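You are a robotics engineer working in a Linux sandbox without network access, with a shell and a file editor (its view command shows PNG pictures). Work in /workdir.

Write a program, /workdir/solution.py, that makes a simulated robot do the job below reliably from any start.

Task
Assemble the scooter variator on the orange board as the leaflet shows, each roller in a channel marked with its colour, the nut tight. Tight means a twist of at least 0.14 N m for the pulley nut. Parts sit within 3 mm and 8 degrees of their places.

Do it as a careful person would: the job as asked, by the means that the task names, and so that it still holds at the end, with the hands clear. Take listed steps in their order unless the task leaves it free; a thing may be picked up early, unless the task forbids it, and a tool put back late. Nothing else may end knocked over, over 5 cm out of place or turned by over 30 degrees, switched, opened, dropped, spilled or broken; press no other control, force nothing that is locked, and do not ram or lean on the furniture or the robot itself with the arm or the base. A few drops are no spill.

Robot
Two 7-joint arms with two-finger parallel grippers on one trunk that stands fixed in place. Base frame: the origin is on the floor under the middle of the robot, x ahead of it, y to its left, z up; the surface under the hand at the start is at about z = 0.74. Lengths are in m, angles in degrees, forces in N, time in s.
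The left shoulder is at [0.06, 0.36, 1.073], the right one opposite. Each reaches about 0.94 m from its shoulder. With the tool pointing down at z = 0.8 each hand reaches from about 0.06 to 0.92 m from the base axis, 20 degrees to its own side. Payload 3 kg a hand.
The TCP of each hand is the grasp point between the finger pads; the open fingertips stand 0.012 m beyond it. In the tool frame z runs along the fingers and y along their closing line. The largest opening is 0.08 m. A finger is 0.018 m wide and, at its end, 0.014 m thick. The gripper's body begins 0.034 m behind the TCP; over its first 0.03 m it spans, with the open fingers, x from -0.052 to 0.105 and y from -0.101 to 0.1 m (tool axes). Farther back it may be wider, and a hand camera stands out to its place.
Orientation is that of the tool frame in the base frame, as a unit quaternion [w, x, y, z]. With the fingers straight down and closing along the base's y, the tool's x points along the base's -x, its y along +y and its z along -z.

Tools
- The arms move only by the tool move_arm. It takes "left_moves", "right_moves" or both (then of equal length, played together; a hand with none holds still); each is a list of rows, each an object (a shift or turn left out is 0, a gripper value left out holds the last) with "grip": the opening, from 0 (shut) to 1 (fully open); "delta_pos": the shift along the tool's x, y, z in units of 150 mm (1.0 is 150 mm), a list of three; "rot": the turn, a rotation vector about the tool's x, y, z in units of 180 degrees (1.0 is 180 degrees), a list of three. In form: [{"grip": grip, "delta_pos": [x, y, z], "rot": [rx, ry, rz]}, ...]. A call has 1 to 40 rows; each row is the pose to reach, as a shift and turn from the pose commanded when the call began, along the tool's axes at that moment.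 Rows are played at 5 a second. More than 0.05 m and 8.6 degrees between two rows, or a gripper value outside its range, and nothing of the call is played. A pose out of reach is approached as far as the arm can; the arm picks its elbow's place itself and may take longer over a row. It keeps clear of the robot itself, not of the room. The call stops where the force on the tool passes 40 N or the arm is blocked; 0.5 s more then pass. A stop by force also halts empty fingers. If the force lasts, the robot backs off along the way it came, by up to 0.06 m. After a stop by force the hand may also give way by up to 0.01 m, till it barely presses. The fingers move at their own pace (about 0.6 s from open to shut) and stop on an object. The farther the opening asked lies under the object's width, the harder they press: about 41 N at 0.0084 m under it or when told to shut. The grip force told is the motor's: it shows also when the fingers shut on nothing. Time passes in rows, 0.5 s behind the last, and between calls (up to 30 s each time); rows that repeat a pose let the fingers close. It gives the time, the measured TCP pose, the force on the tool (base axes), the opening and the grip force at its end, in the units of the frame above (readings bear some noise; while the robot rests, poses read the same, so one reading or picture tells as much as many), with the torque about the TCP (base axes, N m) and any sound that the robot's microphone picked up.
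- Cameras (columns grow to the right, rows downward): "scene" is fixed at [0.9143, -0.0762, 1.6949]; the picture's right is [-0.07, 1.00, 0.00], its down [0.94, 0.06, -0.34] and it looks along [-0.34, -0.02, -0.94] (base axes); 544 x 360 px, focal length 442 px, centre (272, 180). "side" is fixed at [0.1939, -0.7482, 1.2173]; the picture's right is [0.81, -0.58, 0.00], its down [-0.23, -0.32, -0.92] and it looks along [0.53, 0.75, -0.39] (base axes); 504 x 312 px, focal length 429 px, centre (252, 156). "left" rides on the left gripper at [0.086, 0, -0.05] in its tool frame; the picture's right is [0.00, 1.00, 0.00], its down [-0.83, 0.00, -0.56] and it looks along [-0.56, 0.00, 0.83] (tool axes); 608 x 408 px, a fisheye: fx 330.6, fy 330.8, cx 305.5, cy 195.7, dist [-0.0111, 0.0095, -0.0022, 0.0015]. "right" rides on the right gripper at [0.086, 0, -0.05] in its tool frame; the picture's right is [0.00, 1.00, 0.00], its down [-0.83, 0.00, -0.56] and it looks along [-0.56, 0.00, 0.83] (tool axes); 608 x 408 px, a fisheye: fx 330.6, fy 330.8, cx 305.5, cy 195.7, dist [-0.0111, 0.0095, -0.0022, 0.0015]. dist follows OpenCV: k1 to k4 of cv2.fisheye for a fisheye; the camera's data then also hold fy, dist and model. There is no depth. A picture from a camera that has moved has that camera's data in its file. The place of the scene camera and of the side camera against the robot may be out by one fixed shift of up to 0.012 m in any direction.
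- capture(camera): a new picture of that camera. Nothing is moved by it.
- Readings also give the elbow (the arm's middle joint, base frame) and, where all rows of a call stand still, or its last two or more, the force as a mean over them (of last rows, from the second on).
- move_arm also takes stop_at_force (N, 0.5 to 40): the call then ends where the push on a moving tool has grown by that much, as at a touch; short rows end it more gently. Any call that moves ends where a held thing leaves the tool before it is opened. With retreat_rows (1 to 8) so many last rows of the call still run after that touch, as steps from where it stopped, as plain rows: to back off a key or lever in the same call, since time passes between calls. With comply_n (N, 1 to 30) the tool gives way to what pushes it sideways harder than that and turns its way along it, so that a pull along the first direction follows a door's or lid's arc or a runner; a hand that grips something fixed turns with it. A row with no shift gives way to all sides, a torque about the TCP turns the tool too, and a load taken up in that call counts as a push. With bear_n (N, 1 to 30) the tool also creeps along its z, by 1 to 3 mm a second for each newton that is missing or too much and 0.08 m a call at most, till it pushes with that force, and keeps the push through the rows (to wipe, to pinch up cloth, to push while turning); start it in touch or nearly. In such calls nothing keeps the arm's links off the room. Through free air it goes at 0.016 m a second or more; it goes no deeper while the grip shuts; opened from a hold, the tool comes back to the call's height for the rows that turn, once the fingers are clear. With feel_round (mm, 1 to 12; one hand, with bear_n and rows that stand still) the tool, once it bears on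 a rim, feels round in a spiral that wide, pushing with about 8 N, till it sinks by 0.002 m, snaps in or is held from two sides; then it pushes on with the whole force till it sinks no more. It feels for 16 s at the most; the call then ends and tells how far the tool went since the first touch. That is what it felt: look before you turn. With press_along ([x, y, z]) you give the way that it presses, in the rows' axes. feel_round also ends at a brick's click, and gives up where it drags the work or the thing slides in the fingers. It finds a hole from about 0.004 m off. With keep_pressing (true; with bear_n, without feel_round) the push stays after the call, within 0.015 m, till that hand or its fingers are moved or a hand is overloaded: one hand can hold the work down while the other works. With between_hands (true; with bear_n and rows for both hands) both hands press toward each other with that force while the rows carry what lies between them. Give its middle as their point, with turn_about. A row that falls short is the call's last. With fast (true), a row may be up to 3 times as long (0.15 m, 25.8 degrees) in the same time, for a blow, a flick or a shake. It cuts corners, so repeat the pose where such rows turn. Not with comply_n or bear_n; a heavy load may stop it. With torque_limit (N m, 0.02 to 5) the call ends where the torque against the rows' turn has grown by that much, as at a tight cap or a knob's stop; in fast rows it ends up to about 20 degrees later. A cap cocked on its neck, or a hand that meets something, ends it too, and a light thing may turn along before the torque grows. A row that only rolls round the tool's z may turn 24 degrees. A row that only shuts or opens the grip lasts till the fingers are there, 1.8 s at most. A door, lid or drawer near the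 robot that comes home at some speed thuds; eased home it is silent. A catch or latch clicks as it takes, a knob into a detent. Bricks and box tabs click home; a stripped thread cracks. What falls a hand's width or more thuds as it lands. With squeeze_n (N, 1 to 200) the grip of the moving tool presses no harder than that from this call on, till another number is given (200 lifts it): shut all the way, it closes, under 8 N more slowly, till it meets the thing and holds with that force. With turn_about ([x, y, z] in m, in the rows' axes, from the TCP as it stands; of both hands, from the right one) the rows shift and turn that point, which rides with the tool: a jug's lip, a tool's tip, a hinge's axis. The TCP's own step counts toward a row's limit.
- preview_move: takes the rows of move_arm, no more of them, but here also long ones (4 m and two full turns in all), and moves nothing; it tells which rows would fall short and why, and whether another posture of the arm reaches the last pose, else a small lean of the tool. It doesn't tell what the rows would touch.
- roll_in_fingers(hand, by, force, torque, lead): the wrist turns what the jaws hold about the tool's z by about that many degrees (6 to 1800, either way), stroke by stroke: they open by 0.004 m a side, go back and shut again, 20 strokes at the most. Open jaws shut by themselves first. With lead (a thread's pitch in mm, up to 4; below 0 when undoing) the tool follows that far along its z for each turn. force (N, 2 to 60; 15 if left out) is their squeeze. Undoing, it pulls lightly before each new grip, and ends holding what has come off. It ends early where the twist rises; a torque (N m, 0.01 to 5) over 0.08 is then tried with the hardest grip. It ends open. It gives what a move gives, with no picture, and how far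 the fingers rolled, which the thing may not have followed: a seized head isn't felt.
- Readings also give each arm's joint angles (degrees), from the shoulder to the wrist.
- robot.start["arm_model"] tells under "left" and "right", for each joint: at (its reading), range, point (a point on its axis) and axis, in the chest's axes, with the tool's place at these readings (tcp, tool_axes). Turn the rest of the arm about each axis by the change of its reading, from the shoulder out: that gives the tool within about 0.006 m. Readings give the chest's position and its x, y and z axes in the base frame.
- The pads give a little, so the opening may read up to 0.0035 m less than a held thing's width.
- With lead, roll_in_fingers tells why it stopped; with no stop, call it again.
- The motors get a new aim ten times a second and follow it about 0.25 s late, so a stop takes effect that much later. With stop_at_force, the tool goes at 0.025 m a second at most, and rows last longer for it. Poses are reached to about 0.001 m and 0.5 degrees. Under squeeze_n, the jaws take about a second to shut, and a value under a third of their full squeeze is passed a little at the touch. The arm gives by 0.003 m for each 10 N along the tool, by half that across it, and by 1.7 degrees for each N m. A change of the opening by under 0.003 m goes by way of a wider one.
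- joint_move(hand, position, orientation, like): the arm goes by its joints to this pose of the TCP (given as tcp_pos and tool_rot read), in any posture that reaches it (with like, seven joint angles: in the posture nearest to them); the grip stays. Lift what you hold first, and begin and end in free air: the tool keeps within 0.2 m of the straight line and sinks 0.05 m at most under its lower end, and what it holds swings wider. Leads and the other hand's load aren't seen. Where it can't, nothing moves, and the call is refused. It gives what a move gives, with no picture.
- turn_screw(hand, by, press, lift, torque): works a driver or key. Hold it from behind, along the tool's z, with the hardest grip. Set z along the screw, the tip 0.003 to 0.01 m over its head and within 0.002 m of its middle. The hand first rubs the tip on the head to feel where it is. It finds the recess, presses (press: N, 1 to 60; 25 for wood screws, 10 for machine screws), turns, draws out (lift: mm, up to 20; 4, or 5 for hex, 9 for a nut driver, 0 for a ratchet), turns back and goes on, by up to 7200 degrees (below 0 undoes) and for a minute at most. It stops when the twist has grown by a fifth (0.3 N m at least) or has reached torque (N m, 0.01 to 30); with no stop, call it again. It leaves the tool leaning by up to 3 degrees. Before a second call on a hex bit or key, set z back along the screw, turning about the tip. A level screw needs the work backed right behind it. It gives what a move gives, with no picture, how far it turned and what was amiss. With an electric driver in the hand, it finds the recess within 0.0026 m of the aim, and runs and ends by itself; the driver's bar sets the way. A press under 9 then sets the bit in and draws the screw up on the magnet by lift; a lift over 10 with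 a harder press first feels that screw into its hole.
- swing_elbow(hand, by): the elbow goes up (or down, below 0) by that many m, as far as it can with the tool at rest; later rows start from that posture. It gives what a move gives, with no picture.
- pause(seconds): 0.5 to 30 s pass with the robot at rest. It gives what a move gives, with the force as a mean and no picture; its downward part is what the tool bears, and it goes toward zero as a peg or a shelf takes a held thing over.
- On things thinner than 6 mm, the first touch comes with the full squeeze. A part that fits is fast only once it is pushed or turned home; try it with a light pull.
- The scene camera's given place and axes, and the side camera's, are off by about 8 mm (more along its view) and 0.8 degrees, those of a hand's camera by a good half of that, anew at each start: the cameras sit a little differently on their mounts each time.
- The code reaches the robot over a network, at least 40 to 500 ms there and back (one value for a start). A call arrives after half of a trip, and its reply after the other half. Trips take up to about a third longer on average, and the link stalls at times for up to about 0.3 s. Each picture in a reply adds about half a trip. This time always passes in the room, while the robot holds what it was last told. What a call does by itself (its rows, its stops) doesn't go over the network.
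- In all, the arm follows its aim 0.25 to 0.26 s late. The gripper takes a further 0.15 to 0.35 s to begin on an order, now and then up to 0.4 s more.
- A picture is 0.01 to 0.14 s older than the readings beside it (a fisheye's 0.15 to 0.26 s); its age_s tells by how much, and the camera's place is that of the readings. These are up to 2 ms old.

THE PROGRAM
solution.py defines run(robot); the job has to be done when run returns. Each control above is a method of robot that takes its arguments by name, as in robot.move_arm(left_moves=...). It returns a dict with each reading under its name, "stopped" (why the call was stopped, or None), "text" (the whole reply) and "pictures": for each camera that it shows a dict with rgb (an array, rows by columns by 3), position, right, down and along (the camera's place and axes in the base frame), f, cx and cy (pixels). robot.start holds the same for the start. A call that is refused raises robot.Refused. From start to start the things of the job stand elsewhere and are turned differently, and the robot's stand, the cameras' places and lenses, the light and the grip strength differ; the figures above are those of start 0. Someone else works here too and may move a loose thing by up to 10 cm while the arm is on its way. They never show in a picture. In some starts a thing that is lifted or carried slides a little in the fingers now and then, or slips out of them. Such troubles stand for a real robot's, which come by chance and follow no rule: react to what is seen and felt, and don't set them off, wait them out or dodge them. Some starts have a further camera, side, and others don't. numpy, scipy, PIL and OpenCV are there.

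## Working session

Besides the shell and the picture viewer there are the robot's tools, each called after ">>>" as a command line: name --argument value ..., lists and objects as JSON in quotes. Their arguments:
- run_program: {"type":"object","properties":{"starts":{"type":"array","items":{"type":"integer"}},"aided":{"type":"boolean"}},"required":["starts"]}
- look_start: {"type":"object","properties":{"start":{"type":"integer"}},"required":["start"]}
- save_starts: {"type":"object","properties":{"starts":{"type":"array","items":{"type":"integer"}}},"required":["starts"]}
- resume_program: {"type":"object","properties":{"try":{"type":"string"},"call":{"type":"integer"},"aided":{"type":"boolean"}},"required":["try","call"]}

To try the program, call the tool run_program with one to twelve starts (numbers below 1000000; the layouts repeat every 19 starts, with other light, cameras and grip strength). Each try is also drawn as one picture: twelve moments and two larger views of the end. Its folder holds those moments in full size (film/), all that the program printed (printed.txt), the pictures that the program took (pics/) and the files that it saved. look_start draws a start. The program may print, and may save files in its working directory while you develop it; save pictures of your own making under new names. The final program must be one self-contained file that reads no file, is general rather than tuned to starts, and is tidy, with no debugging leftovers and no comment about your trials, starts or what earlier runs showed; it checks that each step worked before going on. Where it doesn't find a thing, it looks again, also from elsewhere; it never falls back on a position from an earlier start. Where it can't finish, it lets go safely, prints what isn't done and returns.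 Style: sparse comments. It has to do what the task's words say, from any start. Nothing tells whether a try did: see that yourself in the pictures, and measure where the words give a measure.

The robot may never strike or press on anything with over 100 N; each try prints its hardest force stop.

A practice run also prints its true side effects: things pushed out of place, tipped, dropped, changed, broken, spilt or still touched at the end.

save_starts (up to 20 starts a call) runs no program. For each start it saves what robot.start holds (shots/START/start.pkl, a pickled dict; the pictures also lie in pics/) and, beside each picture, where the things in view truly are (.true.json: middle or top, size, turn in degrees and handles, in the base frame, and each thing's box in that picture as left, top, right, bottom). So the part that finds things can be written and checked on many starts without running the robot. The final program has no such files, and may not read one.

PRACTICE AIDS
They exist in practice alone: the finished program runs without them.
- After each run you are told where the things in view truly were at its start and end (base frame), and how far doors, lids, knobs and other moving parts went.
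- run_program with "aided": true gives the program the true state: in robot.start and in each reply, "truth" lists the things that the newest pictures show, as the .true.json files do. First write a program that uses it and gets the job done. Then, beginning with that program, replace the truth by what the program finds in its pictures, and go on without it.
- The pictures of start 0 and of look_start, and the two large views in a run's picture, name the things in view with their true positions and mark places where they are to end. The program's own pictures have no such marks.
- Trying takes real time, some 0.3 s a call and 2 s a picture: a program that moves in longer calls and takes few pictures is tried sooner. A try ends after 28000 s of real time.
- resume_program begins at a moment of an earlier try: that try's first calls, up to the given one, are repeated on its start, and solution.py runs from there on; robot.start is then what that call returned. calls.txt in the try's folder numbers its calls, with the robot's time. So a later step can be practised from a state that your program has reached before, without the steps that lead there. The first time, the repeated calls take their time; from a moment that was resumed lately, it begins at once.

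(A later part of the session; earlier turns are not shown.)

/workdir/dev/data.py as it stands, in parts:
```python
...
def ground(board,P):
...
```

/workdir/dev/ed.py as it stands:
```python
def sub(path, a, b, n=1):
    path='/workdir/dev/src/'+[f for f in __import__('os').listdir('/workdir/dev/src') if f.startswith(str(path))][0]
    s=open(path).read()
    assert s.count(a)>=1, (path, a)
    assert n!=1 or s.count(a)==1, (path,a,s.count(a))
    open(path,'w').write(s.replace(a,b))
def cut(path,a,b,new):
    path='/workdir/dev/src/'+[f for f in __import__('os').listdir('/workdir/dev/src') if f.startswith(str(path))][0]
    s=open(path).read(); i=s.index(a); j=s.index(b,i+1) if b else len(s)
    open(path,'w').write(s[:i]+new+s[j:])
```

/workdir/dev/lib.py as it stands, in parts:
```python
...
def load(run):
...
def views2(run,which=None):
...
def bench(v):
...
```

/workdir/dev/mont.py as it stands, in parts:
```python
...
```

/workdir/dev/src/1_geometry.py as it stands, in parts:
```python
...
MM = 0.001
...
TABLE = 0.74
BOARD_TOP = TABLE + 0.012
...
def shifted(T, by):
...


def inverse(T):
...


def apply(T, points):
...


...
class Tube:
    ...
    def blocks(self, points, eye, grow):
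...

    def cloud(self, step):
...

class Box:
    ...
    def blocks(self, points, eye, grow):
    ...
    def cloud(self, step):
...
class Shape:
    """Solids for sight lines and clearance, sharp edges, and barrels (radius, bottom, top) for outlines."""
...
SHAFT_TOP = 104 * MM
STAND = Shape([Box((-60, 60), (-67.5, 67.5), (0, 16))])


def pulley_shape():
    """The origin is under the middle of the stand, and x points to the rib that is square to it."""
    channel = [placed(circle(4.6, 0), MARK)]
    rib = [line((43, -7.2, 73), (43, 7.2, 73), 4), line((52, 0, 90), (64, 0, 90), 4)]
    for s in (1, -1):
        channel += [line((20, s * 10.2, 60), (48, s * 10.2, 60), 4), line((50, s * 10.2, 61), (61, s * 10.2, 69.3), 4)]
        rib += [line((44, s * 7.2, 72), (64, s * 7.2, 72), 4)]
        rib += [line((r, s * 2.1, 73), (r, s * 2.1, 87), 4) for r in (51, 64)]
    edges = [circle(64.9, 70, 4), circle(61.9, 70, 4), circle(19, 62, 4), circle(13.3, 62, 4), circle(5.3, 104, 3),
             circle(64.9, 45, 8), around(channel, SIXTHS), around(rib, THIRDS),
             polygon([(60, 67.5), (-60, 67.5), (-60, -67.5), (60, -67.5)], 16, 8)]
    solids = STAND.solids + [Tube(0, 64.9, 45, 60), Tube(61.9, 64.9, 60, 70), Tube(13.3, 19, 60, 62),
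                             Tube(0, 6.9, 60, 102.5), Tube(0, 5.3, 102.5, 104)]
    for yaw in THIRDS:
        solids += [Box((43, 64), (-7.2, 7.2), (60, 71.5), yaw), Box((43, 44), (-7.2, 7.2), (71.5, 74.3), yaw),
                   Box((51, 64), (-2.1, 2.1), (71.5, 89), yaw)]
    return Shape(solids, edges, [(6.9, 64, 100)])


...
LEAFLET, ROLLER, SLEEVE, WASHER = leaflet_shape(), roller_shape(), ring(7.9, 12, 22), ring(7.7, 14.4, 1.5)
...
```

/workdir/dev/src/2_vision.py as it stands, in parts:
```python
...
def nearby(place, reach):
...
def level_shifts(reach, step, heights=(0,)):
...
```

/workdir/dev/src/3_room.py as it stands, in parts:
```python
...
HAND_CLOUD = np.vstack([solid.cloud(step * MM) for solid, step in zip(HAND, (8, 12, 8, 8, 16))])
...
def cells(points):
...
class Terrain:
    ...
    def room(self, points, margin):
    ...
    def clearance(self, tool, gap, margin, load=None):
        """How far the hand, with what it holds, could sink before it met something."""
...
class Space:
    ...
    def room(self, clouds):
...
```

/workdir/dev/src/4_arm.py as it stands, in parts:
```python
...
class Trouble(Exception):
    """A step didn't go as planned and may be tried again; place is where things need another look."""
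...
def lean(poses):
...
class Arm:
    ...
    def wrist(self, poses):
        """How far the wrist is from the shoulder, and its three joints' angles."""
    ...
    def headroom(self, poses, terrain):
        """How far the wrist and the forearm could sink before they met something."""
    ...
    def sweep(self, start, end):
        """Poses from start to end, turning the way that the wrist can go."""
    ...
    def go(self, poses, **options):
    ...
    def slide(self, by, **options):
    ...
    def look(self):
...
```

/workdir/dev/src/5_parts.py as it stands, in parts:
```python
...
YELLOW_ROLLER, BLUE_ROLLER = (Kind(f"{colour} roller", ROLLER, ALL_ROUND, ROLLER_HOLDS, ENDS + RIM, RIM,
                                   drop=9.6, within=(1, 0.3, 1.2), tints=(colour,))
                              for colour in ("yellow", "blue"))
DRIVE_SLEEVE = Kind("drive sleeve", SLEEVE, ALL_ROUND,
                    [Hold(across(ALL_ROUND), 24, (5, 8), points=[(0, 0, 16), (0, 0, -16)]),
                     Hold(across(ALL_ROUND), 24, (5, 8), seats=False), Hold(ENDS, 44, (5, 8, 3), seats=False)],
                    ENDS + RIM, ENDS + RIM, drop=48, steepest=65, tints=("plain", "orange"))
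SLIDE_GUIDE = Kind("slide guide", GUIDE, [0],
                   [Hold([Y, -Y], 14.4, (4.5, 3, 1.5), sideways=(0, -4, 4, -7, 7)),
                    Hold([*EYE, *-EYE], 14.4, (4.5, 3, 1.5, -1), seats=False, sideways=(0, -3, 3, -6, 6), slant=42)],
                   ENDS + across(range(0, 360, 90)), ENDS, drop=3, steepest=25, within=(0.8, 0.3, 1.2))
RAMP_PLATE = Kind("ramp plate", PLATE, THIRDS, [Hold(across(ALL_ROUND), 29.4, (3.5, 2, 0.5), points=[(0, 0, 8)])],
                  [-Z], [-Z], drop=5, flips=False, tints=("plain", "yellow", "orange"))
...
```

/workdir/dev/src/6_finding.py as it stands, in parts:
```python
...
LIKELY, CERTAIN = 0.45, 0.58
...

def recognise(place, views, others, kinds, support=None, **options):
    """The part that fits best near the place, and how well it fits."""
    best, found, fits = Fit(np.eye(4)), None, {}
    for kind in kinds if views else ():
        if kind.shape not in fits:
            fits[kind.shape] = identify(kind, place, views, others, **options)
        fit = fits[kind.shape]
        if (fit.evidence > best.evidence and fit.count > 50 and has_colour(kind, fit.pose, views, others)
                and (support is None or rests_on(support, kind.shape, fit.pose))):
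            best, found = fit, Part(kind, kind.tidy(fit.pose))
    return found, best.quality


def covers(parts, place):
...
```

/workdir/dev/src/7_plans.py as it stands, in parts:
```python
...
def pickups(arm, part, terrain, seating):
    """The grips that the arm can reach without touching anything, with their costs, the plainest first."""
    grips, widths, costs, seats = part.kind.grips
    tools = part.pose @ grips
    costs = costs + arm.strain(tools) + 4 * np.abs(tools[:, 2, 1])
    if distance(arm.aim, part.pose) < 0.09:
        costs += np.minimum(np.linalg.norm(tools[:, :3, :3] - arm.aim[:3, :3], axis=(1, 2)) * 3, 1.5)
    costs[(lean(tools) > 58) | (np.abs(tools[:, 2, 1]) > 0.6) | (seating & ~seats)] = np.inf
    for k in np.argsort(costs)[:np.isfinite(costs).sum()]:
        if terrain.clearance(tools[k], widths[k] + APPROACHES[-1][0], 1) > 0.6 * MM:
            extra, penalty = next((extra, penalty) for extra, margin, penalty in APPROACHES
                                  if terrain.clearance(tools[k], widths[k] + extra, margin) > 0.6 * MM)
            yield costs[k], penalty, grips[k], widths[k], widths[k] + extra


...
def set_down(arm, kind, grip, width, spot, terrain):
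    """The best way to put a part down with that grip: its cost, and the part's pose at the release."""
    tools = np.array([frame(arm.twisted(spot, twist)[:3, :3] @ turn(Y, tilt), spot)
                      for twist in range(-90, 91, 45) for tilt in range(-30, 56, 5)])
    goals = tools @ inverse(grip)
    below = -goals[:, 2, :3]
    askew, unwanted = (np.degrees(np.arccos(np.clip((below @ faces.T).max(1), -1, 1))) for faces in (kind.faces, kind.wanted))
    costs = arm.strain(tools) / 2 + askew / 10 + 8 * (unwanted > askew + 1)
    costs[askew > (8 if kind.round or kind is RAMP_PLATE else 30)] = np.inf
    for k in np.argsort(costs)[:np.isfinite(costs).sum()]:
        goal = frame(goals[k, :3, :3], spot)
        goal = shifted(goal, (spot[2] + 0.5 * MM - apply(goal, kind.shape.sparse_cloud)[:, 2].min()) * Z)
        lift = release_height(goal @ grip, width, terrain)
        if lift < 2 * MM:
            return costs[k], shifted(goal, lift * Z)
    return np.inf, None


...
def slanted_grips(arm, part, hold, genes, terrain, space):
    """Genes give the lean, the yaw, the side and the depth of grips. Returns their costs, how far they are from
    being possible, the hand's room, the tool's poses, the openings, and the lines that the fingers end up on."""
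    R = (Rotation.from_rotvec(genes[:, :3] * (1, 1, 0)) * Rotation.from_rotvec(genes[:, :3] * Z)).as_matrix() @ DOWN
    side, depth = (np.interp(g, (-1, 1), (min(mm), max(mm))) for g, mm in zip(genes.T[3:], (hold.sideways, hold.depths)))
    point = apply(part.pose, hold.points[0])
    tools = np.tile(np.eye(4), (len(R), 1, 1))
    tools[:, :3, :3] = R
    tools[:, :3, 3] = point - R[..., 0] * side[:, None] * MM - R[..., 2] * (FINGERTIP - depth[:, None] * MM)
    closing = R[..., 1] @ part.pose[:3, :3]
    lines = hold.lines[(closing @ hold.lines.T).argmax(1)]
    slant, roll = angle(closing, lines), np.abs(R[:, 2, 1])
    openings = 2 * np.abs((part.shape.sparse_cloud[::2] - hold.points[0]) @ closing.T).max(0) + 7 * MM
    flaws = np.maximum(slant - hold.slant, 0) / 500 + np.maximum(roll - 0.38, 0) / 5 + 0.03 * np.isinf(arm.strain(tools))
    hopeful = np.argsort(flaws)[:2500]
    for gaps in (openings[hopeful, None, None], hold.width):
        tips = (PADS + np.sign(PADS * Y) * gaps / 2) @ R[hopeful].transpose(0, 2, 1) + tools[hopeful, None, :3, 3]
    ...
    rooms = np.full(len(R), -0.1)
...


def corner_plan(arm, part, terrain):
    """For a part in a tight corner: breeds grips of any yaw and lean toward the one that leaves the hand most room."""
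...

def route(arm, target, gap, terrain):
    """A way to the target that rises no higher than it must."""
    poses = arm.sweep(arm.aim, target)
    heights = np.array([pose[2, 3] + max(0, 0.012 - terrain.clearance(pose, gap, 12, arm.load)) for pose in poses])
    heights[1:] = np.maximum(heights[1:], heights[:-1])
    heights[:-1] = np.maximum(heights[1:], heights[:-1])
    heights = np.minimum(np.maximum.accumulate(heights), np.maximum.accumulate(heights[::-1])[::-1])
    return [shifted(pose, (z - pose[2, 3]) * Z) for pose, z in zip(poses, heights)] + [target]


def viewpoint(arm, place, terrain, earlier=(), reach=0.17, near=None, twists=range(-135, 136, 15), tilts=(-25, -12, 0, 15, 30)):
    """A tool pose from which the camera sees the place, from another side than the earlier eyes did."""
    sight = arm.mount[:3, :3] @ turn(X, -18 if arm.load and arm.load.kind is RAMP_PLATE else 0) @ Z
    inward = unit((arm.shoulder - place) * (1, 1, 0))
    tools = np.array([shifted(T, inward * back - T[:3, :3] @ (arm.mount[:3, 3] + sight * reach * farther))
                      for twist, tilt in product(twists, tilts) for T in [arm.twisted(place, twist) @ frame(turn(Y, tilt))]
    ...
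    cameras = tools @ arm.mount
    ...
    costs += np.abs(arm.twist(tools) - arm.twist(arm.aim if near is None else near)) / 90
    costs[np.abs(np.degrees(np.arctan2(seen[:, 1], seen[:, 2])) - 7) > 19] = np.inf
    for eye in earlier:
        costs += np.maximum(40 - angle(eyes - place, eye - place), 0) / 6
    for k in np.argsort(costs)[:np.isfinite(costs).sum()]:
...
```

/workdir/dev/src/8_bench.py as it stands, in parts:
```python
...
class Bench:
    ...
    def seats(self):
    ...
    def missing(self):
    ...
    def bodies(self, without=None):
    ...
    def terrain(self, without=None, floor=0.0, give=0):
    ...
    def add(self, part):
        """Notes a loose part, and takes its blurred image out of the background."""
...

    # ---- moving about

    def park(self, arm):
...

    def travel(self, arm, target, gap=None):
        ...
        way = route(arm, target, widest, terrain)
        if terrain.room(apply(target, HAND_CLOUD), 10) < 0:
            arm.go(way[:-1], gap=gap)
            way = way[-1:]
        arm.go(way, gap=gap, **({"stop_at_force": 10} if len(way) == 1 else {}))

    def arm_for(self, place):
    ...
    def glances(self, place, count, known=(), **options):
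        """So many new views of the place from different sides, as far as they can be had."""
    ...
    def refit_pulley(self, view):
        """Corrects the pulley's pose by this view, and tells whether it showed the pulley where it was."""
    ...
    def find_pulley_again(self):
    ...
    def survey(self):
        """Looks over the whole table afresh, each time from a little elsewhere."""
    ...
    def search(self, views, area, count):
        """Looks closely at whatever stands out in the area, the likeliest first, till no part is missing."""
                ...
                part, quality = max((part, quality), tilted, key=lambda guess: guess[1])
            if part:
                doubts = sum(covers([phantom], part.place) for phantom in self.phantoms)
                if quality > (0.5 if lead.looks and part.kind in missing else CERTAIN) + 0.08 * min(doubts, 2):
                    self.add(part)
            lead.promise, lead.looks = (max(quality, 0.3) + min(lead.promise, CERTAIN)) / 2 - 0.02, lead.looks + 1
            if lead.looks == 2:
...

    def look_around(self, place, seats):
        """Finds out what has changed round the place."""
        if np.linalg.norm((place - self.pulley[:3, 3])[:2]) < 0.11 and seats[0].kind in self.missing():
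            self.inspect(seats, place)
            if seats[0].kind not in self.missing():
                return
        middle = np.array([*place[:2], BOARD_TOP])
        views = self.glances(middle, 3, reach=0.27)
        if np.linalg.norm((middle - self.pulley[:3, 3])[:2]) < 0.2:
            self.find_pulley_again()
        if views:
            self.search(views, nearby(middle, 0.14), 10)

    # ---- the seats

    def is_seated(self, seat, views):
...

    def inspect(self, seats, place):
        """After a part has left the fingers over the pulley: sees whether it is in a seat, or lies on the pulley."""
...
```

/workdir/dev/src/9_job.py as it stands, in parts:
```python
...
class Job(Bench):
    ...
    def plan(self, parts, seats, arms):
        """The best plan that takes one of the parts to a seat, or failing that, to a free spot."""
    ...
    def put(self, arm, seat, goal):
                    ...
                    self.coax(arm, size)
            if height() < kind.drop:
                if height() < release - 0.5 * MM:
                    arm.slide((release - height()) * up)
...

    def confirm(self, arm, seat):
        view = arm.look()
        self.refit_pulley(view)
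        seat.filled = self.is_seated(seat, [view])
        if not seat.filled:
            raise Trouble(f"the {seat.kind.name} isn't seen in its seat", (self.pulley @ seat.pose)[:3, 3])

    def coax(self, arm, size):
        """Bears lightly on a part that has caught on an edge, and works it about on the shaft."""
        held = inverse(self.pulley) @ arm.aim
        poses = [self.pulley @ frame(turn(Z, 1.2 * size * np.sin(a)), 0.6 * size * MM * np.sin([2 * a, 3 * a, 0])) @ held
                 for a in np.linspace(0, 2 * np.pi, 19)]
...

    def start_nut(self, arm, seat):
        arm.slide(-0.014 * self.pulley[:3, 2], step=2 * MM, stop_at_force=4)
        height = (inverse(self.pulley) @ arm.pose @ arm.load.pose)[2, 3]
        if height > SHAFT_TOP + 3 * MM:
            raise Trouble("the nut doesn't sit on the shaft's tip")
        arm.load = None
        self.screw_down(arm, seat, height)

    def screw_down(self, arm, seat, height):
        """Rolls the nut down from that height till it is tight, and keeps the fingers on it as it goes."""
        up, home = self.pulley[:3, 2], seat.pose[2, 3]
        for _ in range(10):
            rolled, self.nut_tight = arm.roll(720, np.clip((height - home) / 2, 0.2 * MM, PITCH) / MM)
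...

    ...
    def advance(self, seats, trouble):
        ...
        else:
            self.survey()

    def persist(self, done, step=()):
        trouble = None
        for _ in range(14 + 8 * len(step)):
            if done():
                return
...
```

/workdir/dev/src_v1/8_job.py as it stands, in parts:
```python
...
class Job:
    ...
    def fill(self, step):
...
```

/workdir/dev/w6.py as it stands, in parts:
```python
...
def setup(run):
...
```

```bash
cd /workdir/dev; python3 - <<'E'
from ed import *
# forearm in the planners
sub(7,'''    costs[(lean(tools) > 58) | (np.abs(tools[:, 2, 1]) > 0.6) | (seating & ~seats)] = np.inf
''','''    costs[(lean(tools) > 58) | (np.abs(tools[:, 2, 1]) > 0.6) | (seating & ~seats)] = np.inf
    costs[arm.headroom(tools, terrain) < 0] = np.inf
''')
sub(7,'''    costs[askew > (8 if kind.round or kind is RAMP_PLATE else 30)] = np.inf
''','''    costs[(askew > (8 if kind.round or kind is RAMP_PLATE else 30)) | (arm.headroom(tools, terrain) < 0)] = np.inf
''')
sub(7,'''    hopeful = np.argsort(flaws)[:2500]
''','''    flaws += np.maximum(-arm.headroom(tools, terrain), 0) / 4
    hopeful = np.argsort(flaws)[:2500]
''')
sub(7,'''    costs[np.abs(np.degrees(np.arctan2(seen[:, 1], seen[:, 2])) - 7) > 19] = np.inf
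''','''    costs[np.abs(np.degrees(np.arctan2(seen[:, 1], seen[:, 2])) - 7) > 19] = np.inf
    costs[arm.headroom(tools, terrain) < 0] = np.inf
''')
cut(7,'def route(','def viewpoint(','''def route(arm, target, gap, terrain):
    """A way to the target that rises no higher than it must; a load stays low for as long as it can."""
    poses = arm.sweep(arm.aim, target)
    if arm.load:
        low = min(arm.aim[2, 3], target[2, 3])
        poses[1:-1] = [shifted(pose, (low - pose[2, 3]) * Z) for pose in poses[1:-1]]
    heights = np.array([pose[2, 3] + max(0, 0.012 - terrain.clearance(pose, gap, 12, arm.load), -arm.headroom(pose, terrain))
                        for pose in poses])
    heights[1:] = np.maximum(heights[1:], heights[:-1])
    heights[:-1] = np.maximum(heights[1:], heights[:-1])
    heights = np.minimum(np.maximum.accumulate(heights), np.maximum.accumulate(heights[::-1])[::-1])
    return [shifted(pose, (z - pose[2, 3]) * Z) for pose, z in zip(poses, heights)] + [target]


''')
sub(8,'''        if terrain.room(apply(target, HAND_CLOUD), 10) < 0:
            arm.go(way[:-1], gap=gap)
            way = way[-1:]
        arm.go(way, gap=gap, **({"stop_at_force": 10} if len(way) == 1 else {}))
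''','''        options = dict(gap=gap, step=0.016 if arm.load else 0.045)
        if terrain.room(apply(target, HAND_CLOUD), 10) < 0:
            arm.go(way[:-1], **options)
            way, options = way[-1:], dict(options, stop_at_force=10)
        arm.go(way, **options)
''')
cut(8,'    def look_around(','    # ---- the seats','''    def look_around(self, place, seats):
        """Finds out what has changed round the place."""
        kind, middle = seats[0].kind, np.array([*place[:2], BOARD_TOP])
        apart = np.linalg.norm((middle - self.hub)[:2])
        if apart < 0.2:
            self.find_pulley_again()
        over_pulley = self.inspect(seats) if apart < 0.11 and kind in self.missing() else []
        if not over_pulley or kind in self.missing():
            views = self.glances(middle, 3, reach=0.27)
            if views:
                self.search(views, nearby(middle, 0.14), 10)
        self.search_pulley(kind, over_pulley)

''')
cut(8,'    def inspect(',None,'''    def inspect(self, seats):
        """Sees whether a missing part is in one of the seats; returns the views of the pulley."""
        views = self.glances(self.hub, 3, tilts=(15, 30))
        for seat in seats:
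            if not seat.filled and seat.kind in self.missing() and views:
                seat.filled = self.is_seated(seat, views)
        return views

    def search_pulley(self, kind, views):
        """Looks for a missing part that has come to lie on the pulley."""
        if not views or kind not in self.missing():
            return
        heights = self.pulley[2, 3] + MM * np.array((76, 83, 90, 100) if self.steps[4][0].filled else (51, 58, 65, 72))
        places = [place for place in self.hub + level_shifts(0.05, 0.025) if np.linalg.norm(place - self.hub) < 0.06]
        others, best = self.bodies(), (None, 0)
        for place, tilted in product(places, (False, True)):
            part, quality = recognise(place, views, others, [kind], tilted=tilted, heights=heights)
            if quality > best[1] and not cuts_into(part, others) and quality > LIKELY + self.distrust(part):
                best = part, quality
        if best[0]:
            self.add(best[0])
''')
sub(8,'''            if part:
                doubts = sum(covers([phantom], part.place) for phantom in self.phantoms)
                if quality > (0.5 if lead.looks and part.kind in missing else CERTAIN) + 0.08 * min(doubts, 2):
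                    self.add(part)
''','''            if part and quality > (0.5 if lead.looks and part.kind in missing else CERTAIN) + self.distrust(part):
                self.add(part)
''')
sub(8,'''    # ---- moving about
''','''    def distrust(self, part):
        """How much better a fit must be where earlier ones came to nothing."""
        return 0.08 * min(2, sum(covers([phantom], part.place) for phantom in self.phantoms))

    # ---- moving about
''')
sub(6,'''def recognise(''','''def cuts_into(part, bodies):
    """Whether the part would take up room that the bodies fill."""
    points = apply(part.pose, part.shape.cloud[::7])
    within = np.zeros(len(points), bool)
    for body in bodies:
        local = apply(inverse(body.pose), points)
        for solid in body.shape.solids:
            within |= solid.blocks(local, local + 1e-6, -1.2 * MM)
    return within.mean() > 0.06


def recognise(''')
# job
sub(9,'''            if height() < kind.drop:
                if height() < release''','''            if height() < kind.drop + np.clip(release + 1.2 * MM - kind.drop, 0, 2 * MM):
                if height() < release''')
cut(9,'    def confirm(','    def coax(','''    def confirm(self, arm, seat):
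        place, views = (self.pulley @ seat.pose)[:3, 3], [arm.look()]
        self.refit_pulley(views[0])
        seat.filled = self.is_seated(seat, views)
        if not seat.filled:
            views += self.glances(place, 1, views, reach=0.14, tilts=(15, 30))
            seat.filled = self.is_seated(seat, views)
        if not seat.filled:
            raise Trouble(f"the {seat.kind.name} isn't seen in its seat", place)

''')
cut(9,'    def start_nut(','    def screw_down(','''    def start_nut(self, arm, seat):
        arm.slide(-0.014 * self.pulley[:3, 2], step=2 * MM, stop_at_force=4)
        for size in (0.8, 1.2, 1.6, 0):
            height = (inverse(self.pulley) @ arm.pose @ arm.load.pose)[2, 3]
            if height < SHAFT_TOP + 2.5 * MM:
                arm.load = None
                return self.screw_down(arm, seat, height)
            if size:
                self.coax(arm, size)
        raise Trouble("the nut doesn't sit on the shaft's tip")

''')
sub(9,'''        else:
            self.survey()

    def persist''','''        else:
            self.survey()
            if seats and seats[0].kind in self.missing():
                self.search_pulley(seats[0].kind, self.inspect(seats))

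    def persist''')
E
cat sim1.py; cat v8.py | head -30
```

```text
from lib import *
from t5 import things,NAMES
def part_of(t):
    k=NAMES[t['name']]; c=np.array(t['centre']); R=turn(Z,t['yaw']+(30 if k is RAMP_PLATE else 0))
    if k is RAMP_PLATE: c[2]-=.0065
    if t['tilt']>60: R=R@turn(X,90)
    return Part(k,k.tidy(frame(R,c)))
def world(st):
    class R: start=pickle.load(open(f'/workdir/shots/{st}/start.pkl','rb'))
    b=Job(R); T=things(st)
    for a in b.arms: a.aim=a.rest
    for t in T:
        if t['name'] in NAMES: b.loose.append(part_of(t))
        if t['name']=='variator pulley': b.pulley=frame(turn(Z,t['yaw']+270),np.array(t['centre'])-.052*Z)
        if t['name']=='thick washer': b.board=frame(EYE,(t['centre'][0]+.085,t['centre'][1]+.19,BOARD_TOP))
    g=grid(FLOOR_PLAN.xs,FLOOR_PLAN.ys).reshape(*FLOOR_PLAN.shape,2); B=b.board[:2,3]
    lf=[t for t in T if 'leaflet' in t['name'] or 'card' in t['name'] or 'sheet' in t['name']]; lf=[t for t in lf if abs(t['centre'][1]-B[1])<.2]
    c=lf[0]['centre'][:2] if lf else B+(.27,0)
    h=(g[...,0]-(c[0]-.096)+.008)*1.37; b.ground[:]=np.where((np.abs(g[...,1]-c[1])<.225)&(h>.032),TABLE+np.minimum(h,.27),TABLE)
    d=np.hypot((g[...,0]-B[0]-.128)/.11,(g[...,1]-B[1]-.40)/.085); b.ground[:]=np.maximum(b.ground,np.where(d<1,TABLE+.11*np.minimum(1,np.sqrt(np.maximum(1-d*d,0))*1.6+.3),TABLE))
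    b.clutter=b.ground; b.ground=fixtures(b.board,None); L=b.loose; b.loose=[]
    for p in L: b.add(p)
    b.steps=make_seats([330,90,210,30,150,270]); return b
def play(b):
    out=[]
    for step in b.steps:
        for n in range(10):
            seats=[s for s in step if not s.filled]
            if not seats: break
            try: p=b.choose(seats)
            except Trouble as e: out.append(f'FAIL {step[0].kind.name} {e.place*1000}'); b.loose.remove([q for q in b.loose if q.kind is step[0].kind][0]); seats[0].filled=True; continue
            b.loose.remove(p.part); k=p.part.kind; seat=None; held=inverse(p.grip)
            if k is step[0].kind and (k is not PULLEY_NUT or abs(held[0,3])<1.8*MM): _,goal,seat=delivery(p.arm,k,p.grip,p.width,b.pulley,seats,b.terrain())
            tag=f"{k.name.split()[0][0] if 'roller' in k.name else k.name.split()[-1][:2]}{p.arm.side[0].upper()}{lean(p.part.pose@p.grip):.0f}/{p.cost:.0f}"+('!' if p.opening-p.width<.006 else '')
            if seat: seat.filled=True; out.append(tag)
            else:
                T=b.terrain(); s=free_spot(T,p.part.place); _,goal=set_down(p.arm,k,p.grip,p.width,s,T)
                if goal is None: out.append('NOSET'); goal=shifted(p.part.pose,(s-p.part.place)*(1,1,0))
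                f=k.faces[(k.faces@-goal[2,:3]).argmax()]; goal=frame(swing(goal[:3,:3]@f,-Z)@goal[:3,:3],goal[:3,3]); goal=shifted(goal,(s[2]-apply(goal,k.shape.sparse_cloud)[:,2].min())*Z)
                b.loose.append(Part(k,k.tidy(goal))); out.append('STAGE:'+tag)
        else: out.append('LOOP')
    return out
if __name__=='__main__':
    for st in map(int,sys.argv[1:]):
        t=time.time(); print(st,*play(world(st)),f'{time.time()-t:.0f}s',flush=True)
from sim1 import *
from v1 import CASES
import os
def real(st):
    f=f'/workdir/dev/real{st}.pkl'
    if not os.path.exists(f):
        V=views2(f'019_start{st}',range(14))[:14]; D=pickle.load(open(f'/workdir/runs/019_start{st}/views.pkl','rb'))[-1]
        L=pickle.load(open(f'leaf{st}.pkl','rb')); pairs=[V[2:4][::-1],V[4:6][::-1],V[9:11],V[11:13]]
        loose=pickle.load(open(f'/workdir/runs/019_start{st}/views.pkl','rb')); loose=max((d['loose'] for d in loose),key=len)
        pickle.dump((D['board'],L,background(pairs,D['pulley'],L),D['pulley'],loose),open(f,'wb'))
    b=world(st); b.board,L,b.clutter,b.pulley,loose=pickle.load(open(f,'rb')); b.ground=fixtures(b.board,L)
    for n,p in loose:
        for q in b.loose:
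            if distance(p,q.pose)<.006 and q.kind.name==n: q.pose=p
    return b
if __name__=='__main__':
  print(len(NEAR_HAND))
  for st,p in CASES+[(10,(753,102,759))]:
    b=real(st); b.loose=[q for q in b.loose if 'roller' not in q.kind.name and (q.kind is not DRIVE_SLEEVE or p[2] in(756,774))]
    L=b.loose; b.loose=[]; [b.add(q) for q in L]
    part=min(b.loose,key=lambda q:np.linalg.norm(q.place*1000-p)); a=min(b.arms,key=lambda a:np.linalg.norm(a.shoulder-part.place))
    print(st,p,'plain',b.plan([part],[],b.arms) is not None)
    for give in (0,8,16,24):
        t0=time.time(); pl=corner_plan(a,part,b.terrain(without=part,give=give))
        if not pl: print('   none'); continue
        t=part.pose@pl.grip; print(f'   give {give} room {pl.room*1000:.1f} cost {pl.cost:.1f} off {inverse(pl.grip)[:3,3]*1000} slant {angle(pl.closing,pl.grip[:3,1]):.0f} lean {lean(t):.0f} z {t[:3,2]} roll {t[2,1]:.2f} cam {yawof(t):.0f} str {a.wrist(t)[0]:.3f} {time.time()-t0:.0f}s',flush=True)
        if pl.room>.004: break
```

```bash
cd /workdir/dev; python3 - <<'E'
from ed import *
sub(1,'STAND = Shape([Box((-60, 60), (-67.5, 67.5), (0, 16))])\n','STAND = Shape([Box((-60, 60), (-67.5, 67.5), (0, 16))])\nDRUM = Tube(0, 64.9, 45, 60)\n')
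sub(1,'STAND.solids + [Tube(0, 64.9, 45, 60), ','STAND.solids + [DRUM, ')
sub(6,'''"""Whether the part would take up room that the bodies fill."""''','''"""Whether the part would take up room that the bodies fill; the drum has channels, and doesn't count."""''')
sub(6,'''        for solid in body.shape.solids:
            within |=''','''        for solid in set(body.shape.solids) - {DRUM}:
            within |=''')
E
cat > x2.py <<'E'
from lib import *
import builtins
for run,ids,kind in (('021_start39',[95,96,97],DRIVE_SLEEVE),('021_start39',[99,100,101],DRIVE_SLEEVE),('021_start39',[99,100,101],SLIDE_GUIDE),('021_start40',[58,59,60],BLUE_ROLLER),('021_start40',[58,59,60],SLIDE_GUIDE)):
    V=views2(run,ids); V=[v for v in V if v]; b=bench(V[0]); b.phantoms=[]; t=time.time()
    heights = b.pulley[2, 3] + MM * np.array((51, 58, 65, 72)); out=[]
    for place,tilted in product([place for place in b.hub + level_shifts(0.05, 0.025) if np.linalg.norm(place - b.hub) < 0.06],(False,True)):
        part,q=recognise(place,V,b.bodies(),[kind],tilted=tilted,heights=heights)
        if q>.42: out.append((round(q,2),bool(cuts_into(part,b.bodies())),(inverse(b.pulley)@part.pose)[:3,3].round(3)*1000))
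    print(run,kind.name,f'{time.time()-t:.0f}s',len(out),[o for o in sorted(out,key=lambda o:-o[0]) if not o[1]][:5],flush=True)
E
python3 x2.py > o1.txt 2>&1 &
python3 sim1.py 15 0 7 16 11 10 2>&1; wait; cat o1.txt
```

```text
Traceback (most recent call last):
  File "/workdir/dev/sim1.py", line 30, in play
    try: p=b.choose(seats)
           ~~~~~~~~^^^^^^^
  File "/workdir/dev/src/9_job.py", line 46, in choose
    self.doubt(parts[0], "lies where there is no room to grip it")
    ~~~~~~~~~~^^^^^^^^^^^^^^^^^^^^^^^^^^^^^^^^^^^^^^^^^^^^^^^^^^^^
  File "/workdir/dev/src/9_job.py", line 52, in doubt
    raise Trouble(f"the {part.kind.name} {reason}", part.place)
lib.Trouble: the slide guide lies where there is no room to grip it

During handling of the above exception, another exception occurred:

Traceback (most recent call last):
  File "/workdir/dev/sim1.py", line 45, in <module>
    t=time.time(); print(st,*play(world(st)),f'{time.time()-t:.0f}s',flush=True)
                             ~~~~^^^^^^^^^^^
  File "/workdir/dev/sim1.py", line 31, in play
    except Trouble as e: out.append(f'FAIL {step[0].kind.name} {e.place*1000}'); b.loose.remove([q for q in b.loose if q.kind is step[0].kind][0]); seats[0].filled=True; continue
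                                                                                                ~~~~~~~~~~~~~~~~~~~~~~~~~~~~~~~~~~~~~~~~~~~~~~^^^
IndexError: list index out of range
021_start39 drive sleeve 61s 30 [(np.float64(0.56), False, array([-35., -20.,  59.])), (np.float64(0.56), False, array([ 1., 41., 64.])), (np.float64(0.54), False, array([-1., 40., 59.])), (np.float64(0.53), False, array([ 36., -22.,  60.])), (np.float64(0.53), False, array([-2., 39., 61.]))]
021_start39 drive sleeve 55s 29 [(np.float64(0.57), False, array([-1., 40., 59.])), (np.float64(0.55), False, array([ 39., -19.,  61.])), (np.float64(0.54), False, array([-35., -20.,  58.])), (np.float64(0.52), False, array([-1., 39., 60.])), (np.float64(0.51), False, array([-37., -21.,  59.]))]
021_start39 slide guide 65s 16 [(np.float64(0.56), False, array([36., -1., 66.])), (np.float64(0.54), False, array([42., 28., 58.])), (np.float64(0.51), False, array([-49., -31.,  58.])), (np.float64(0.49), False, array([ 45., -32.,  59.])), (np.float64(0.47), False, array([38., 54., 61.]))]
021_start40 blue roller 13s 0 []
021_start40 slide guide 66s 17 [(np.float64(0.51), False, array([-23.,  18.,  54.])), (np.float64(0.5), False, array([ 4., 58., 62.])), (np.float64(0.49), False, array([-48., -28.,  63.])), (np.float64(0.46), False, array([ -3., -57.,  58.])), (np.float64(0.45), False, array([-61.,  15.,  55.]))]
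```

```bash
cd /workdir/dev; python3 - <<'E'
from ed import *
cut(6,'def cuts_into(','def recognise(','''def cuts_into(part, pulley, bodies):
    """Whether the part would take up room that the pulley's drum or the bodies fill."""
    points = apply(part.pose, part.shape.cloud[::7])
    x, y, z = apply(inverse(pulley), points).T / MM
    r, off_channel = np.hypot(x, y), np.radians(np.degrees(np.arctan2(y, x)) % 60 - 30)
    floor = np.where(r * np.abs(np.sin(off_channel)) < 11.5, np.interp(r, (36, 62), (50, 70)), 60)
    within = (15 < r) & (r < 64) & (z < floor - 1.5)
    for body in bodies:
        local = apply(inverse(body.pose), points)
        for solid in set(body.shape.solids) - {DRUM}:
            within |= solid.blocks(local, local + 1e-6, -1.2 * MM)
    return within.mean() > 0.06


''')
sub(8,'''        others, best = self.bodies(), (None, 0)
''','''        others, best, needed = self.bodies(), (None, 0), LIKELY if kind.shape is ROLLER else CERTAIN
''')
sub(8,'''if quality > best[1] and not cuts_into(part, others) and quality > LIKELY + self.distrust(part):''',
'''if quality > best[1] and quality > needed + self.distrust(part) and not cuts_into(part, self.pulley, others):''')
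E
sed -i 's/cuts_into(part,b.bodies())/cuts_into(part,b.pulley,b.bodies())/' x2.py; python3 x2.py > o1.txt 2>&1 &
cat > x3.py <<'E'
from w6 import *
import os
class R: start=pickle.load(open('/workdir/shots/0/start.pkl','rb'))
def state(run,i):
    f=f'/workdir/dev/land_{run}.pkl'
    if not os.path.exists(f):
        b,V,T=setup(run); pickle.dump((b.ground.astype(np.float16),b.ground,b.clutter)[1:],open(f,'wb'))
    v=views2(run,[i])[i]; b=bench(v); b.ground,b.clutter=pickle.load(open(f,'rb')); b.phantoms=[]; b.arms=[Arm(R,s) for s in('left','right')]
    for a in b.arms: a.aim=a.rest
    L=b.loose; b.loose=[]; [b.add(p) for p in L]
    return b
if __name__=='__main__':
    b=state('021_start53',93); p=[p for p in b.loose if p.kind is SLIDE_GUIDE][0]; print(p.pose, b.board[:3,3])
    print([round((b.ground[cells(np.array([x,-.059]))]-TABLE)*1000) for x in np.arange(.85,.96,.005)])
    pl=b.plan([p],[],b.arms); print('plain',pl and (pl.cost,lean(p.pose@pl.grip)))
    for a in b.arms:
        T=b.terrain(without=p); pl=corner_plan(a,p,T)
        if pl: t=p.pose@pl.grip; print(a.side,pl.room,pl.cost,lean(t),t[:3,2],a.headroom(t,T),a.wrist(t))
        else: print(a.side,None)
E
python3 x3.py; wait; cat o1.txt
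```

```text
[[-0.07  1.    0.02  0.88]
 [ 1.    0.07  0.02 -0.06]
 [ 0.02  0.02 -1.    0.75]
 [ 0.    0.    0.    1.  ]] [ 0.73 -0.05  0.75]
[12, 12, 12, 12, 0, 0, 0, 0, 0, 0, 0, 0, 6, 14, 23, 32, 40, 49, 58, 66, 75, 83]
plain None
left None
right None
021_start39 drive sleeve 65s 30 [(np.float64(0.48), False, array([11., 34., 75.])), (np.float64(0.45), False, array([ 0., -1., 64.])), (np.float64(0.45), False, array([ 0., -1., 64.]))]
021_start39 drive sleeve 53s 29 []
021_start39 slide guide 67s 16 [(np.float64(0.56), False, array([36., -1., 66.]))]
021_start40 blue roller 14s 0 []
021_start40 slide guide 76s 17 [(np.float64(0.42), False, array([-23.,  12.,  67.]))]
```

```bash
cd /workdir; ls dev dev/src; wc -l dev/src/*
```

```text
dev:
base0.py
build.sh
cal007.pkl
cal017.pkl
data.py
ed.py
fits_close.pkl
fits_far.pkl
hook.py
land_021_start53.pkl
leaf0.pkl
leaf10.pkl
leaf12.pkl
leaf13.pkl
leaf14.pkl
leaf17.pkl
leaf18.pkl
leaf5.pkl
leaf7.pkl
lib.py
m1.py
m2.py
m3.py
m4.py
m5.py
m6.py
meas.py
mk.py
mkground.py
mont.py
o1.txt
o2.txt
p.out
pts0.pkl
pts10.pkl
pts12.pkl
pts14.pkl
pts17.pkl
pts18.pkl
pts5.pkl
pts7.pkl
r1.pkl
r2.pkl
real0.pkl
real10.pkl
real12.pkl
real13.pkl
real14.pkl
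real17.pkl
real18.pkl
real5.pkl
real7.pkl
run1.py
run2.py
run3.py
run4.py
sim1.py
spots.pkl
src
src_v1
t1.py
t10.py
t11.py
t12.py
t13.py
t2.py
t3.py
t4.py
t5.py
t6.py
t7.py
t8.py
t9.py
u1.py
u10.py
u11.py
u12.py
u2.py
u3.py
u4.py
u5.py
u6.py
u7.py
u8.py
u9.py
v1.py
v2.py
v3.py
v4.py
v5.py
v6.py
v7.py
v8.py
v9.py
w1.py
w10.py
w2.py
w3.py
w4.py
w5.py
w6.py
w7.py
w8.py
w9.py
x1.py
x2.py
x3.py

dev/src:
1_geometry.py
2_vision.py
3_room.py
4_arm.py
5_parts.py
6_finding.py
7_plans.py
8_bench.py
9_job.py
   318 dev/src/1_geometry.py
   315 dev/src/2_vision.py
   128 dev/src/3_room.py
   215 dev/src/4_arm.py
   118 dev/src/5_parts.py
   145 dev/src/6_finding.py
   187 dev/src/7_plans.py
   303 dev/src/8_bench.py
   337 dev/src/9_job.py
  2066 total
```

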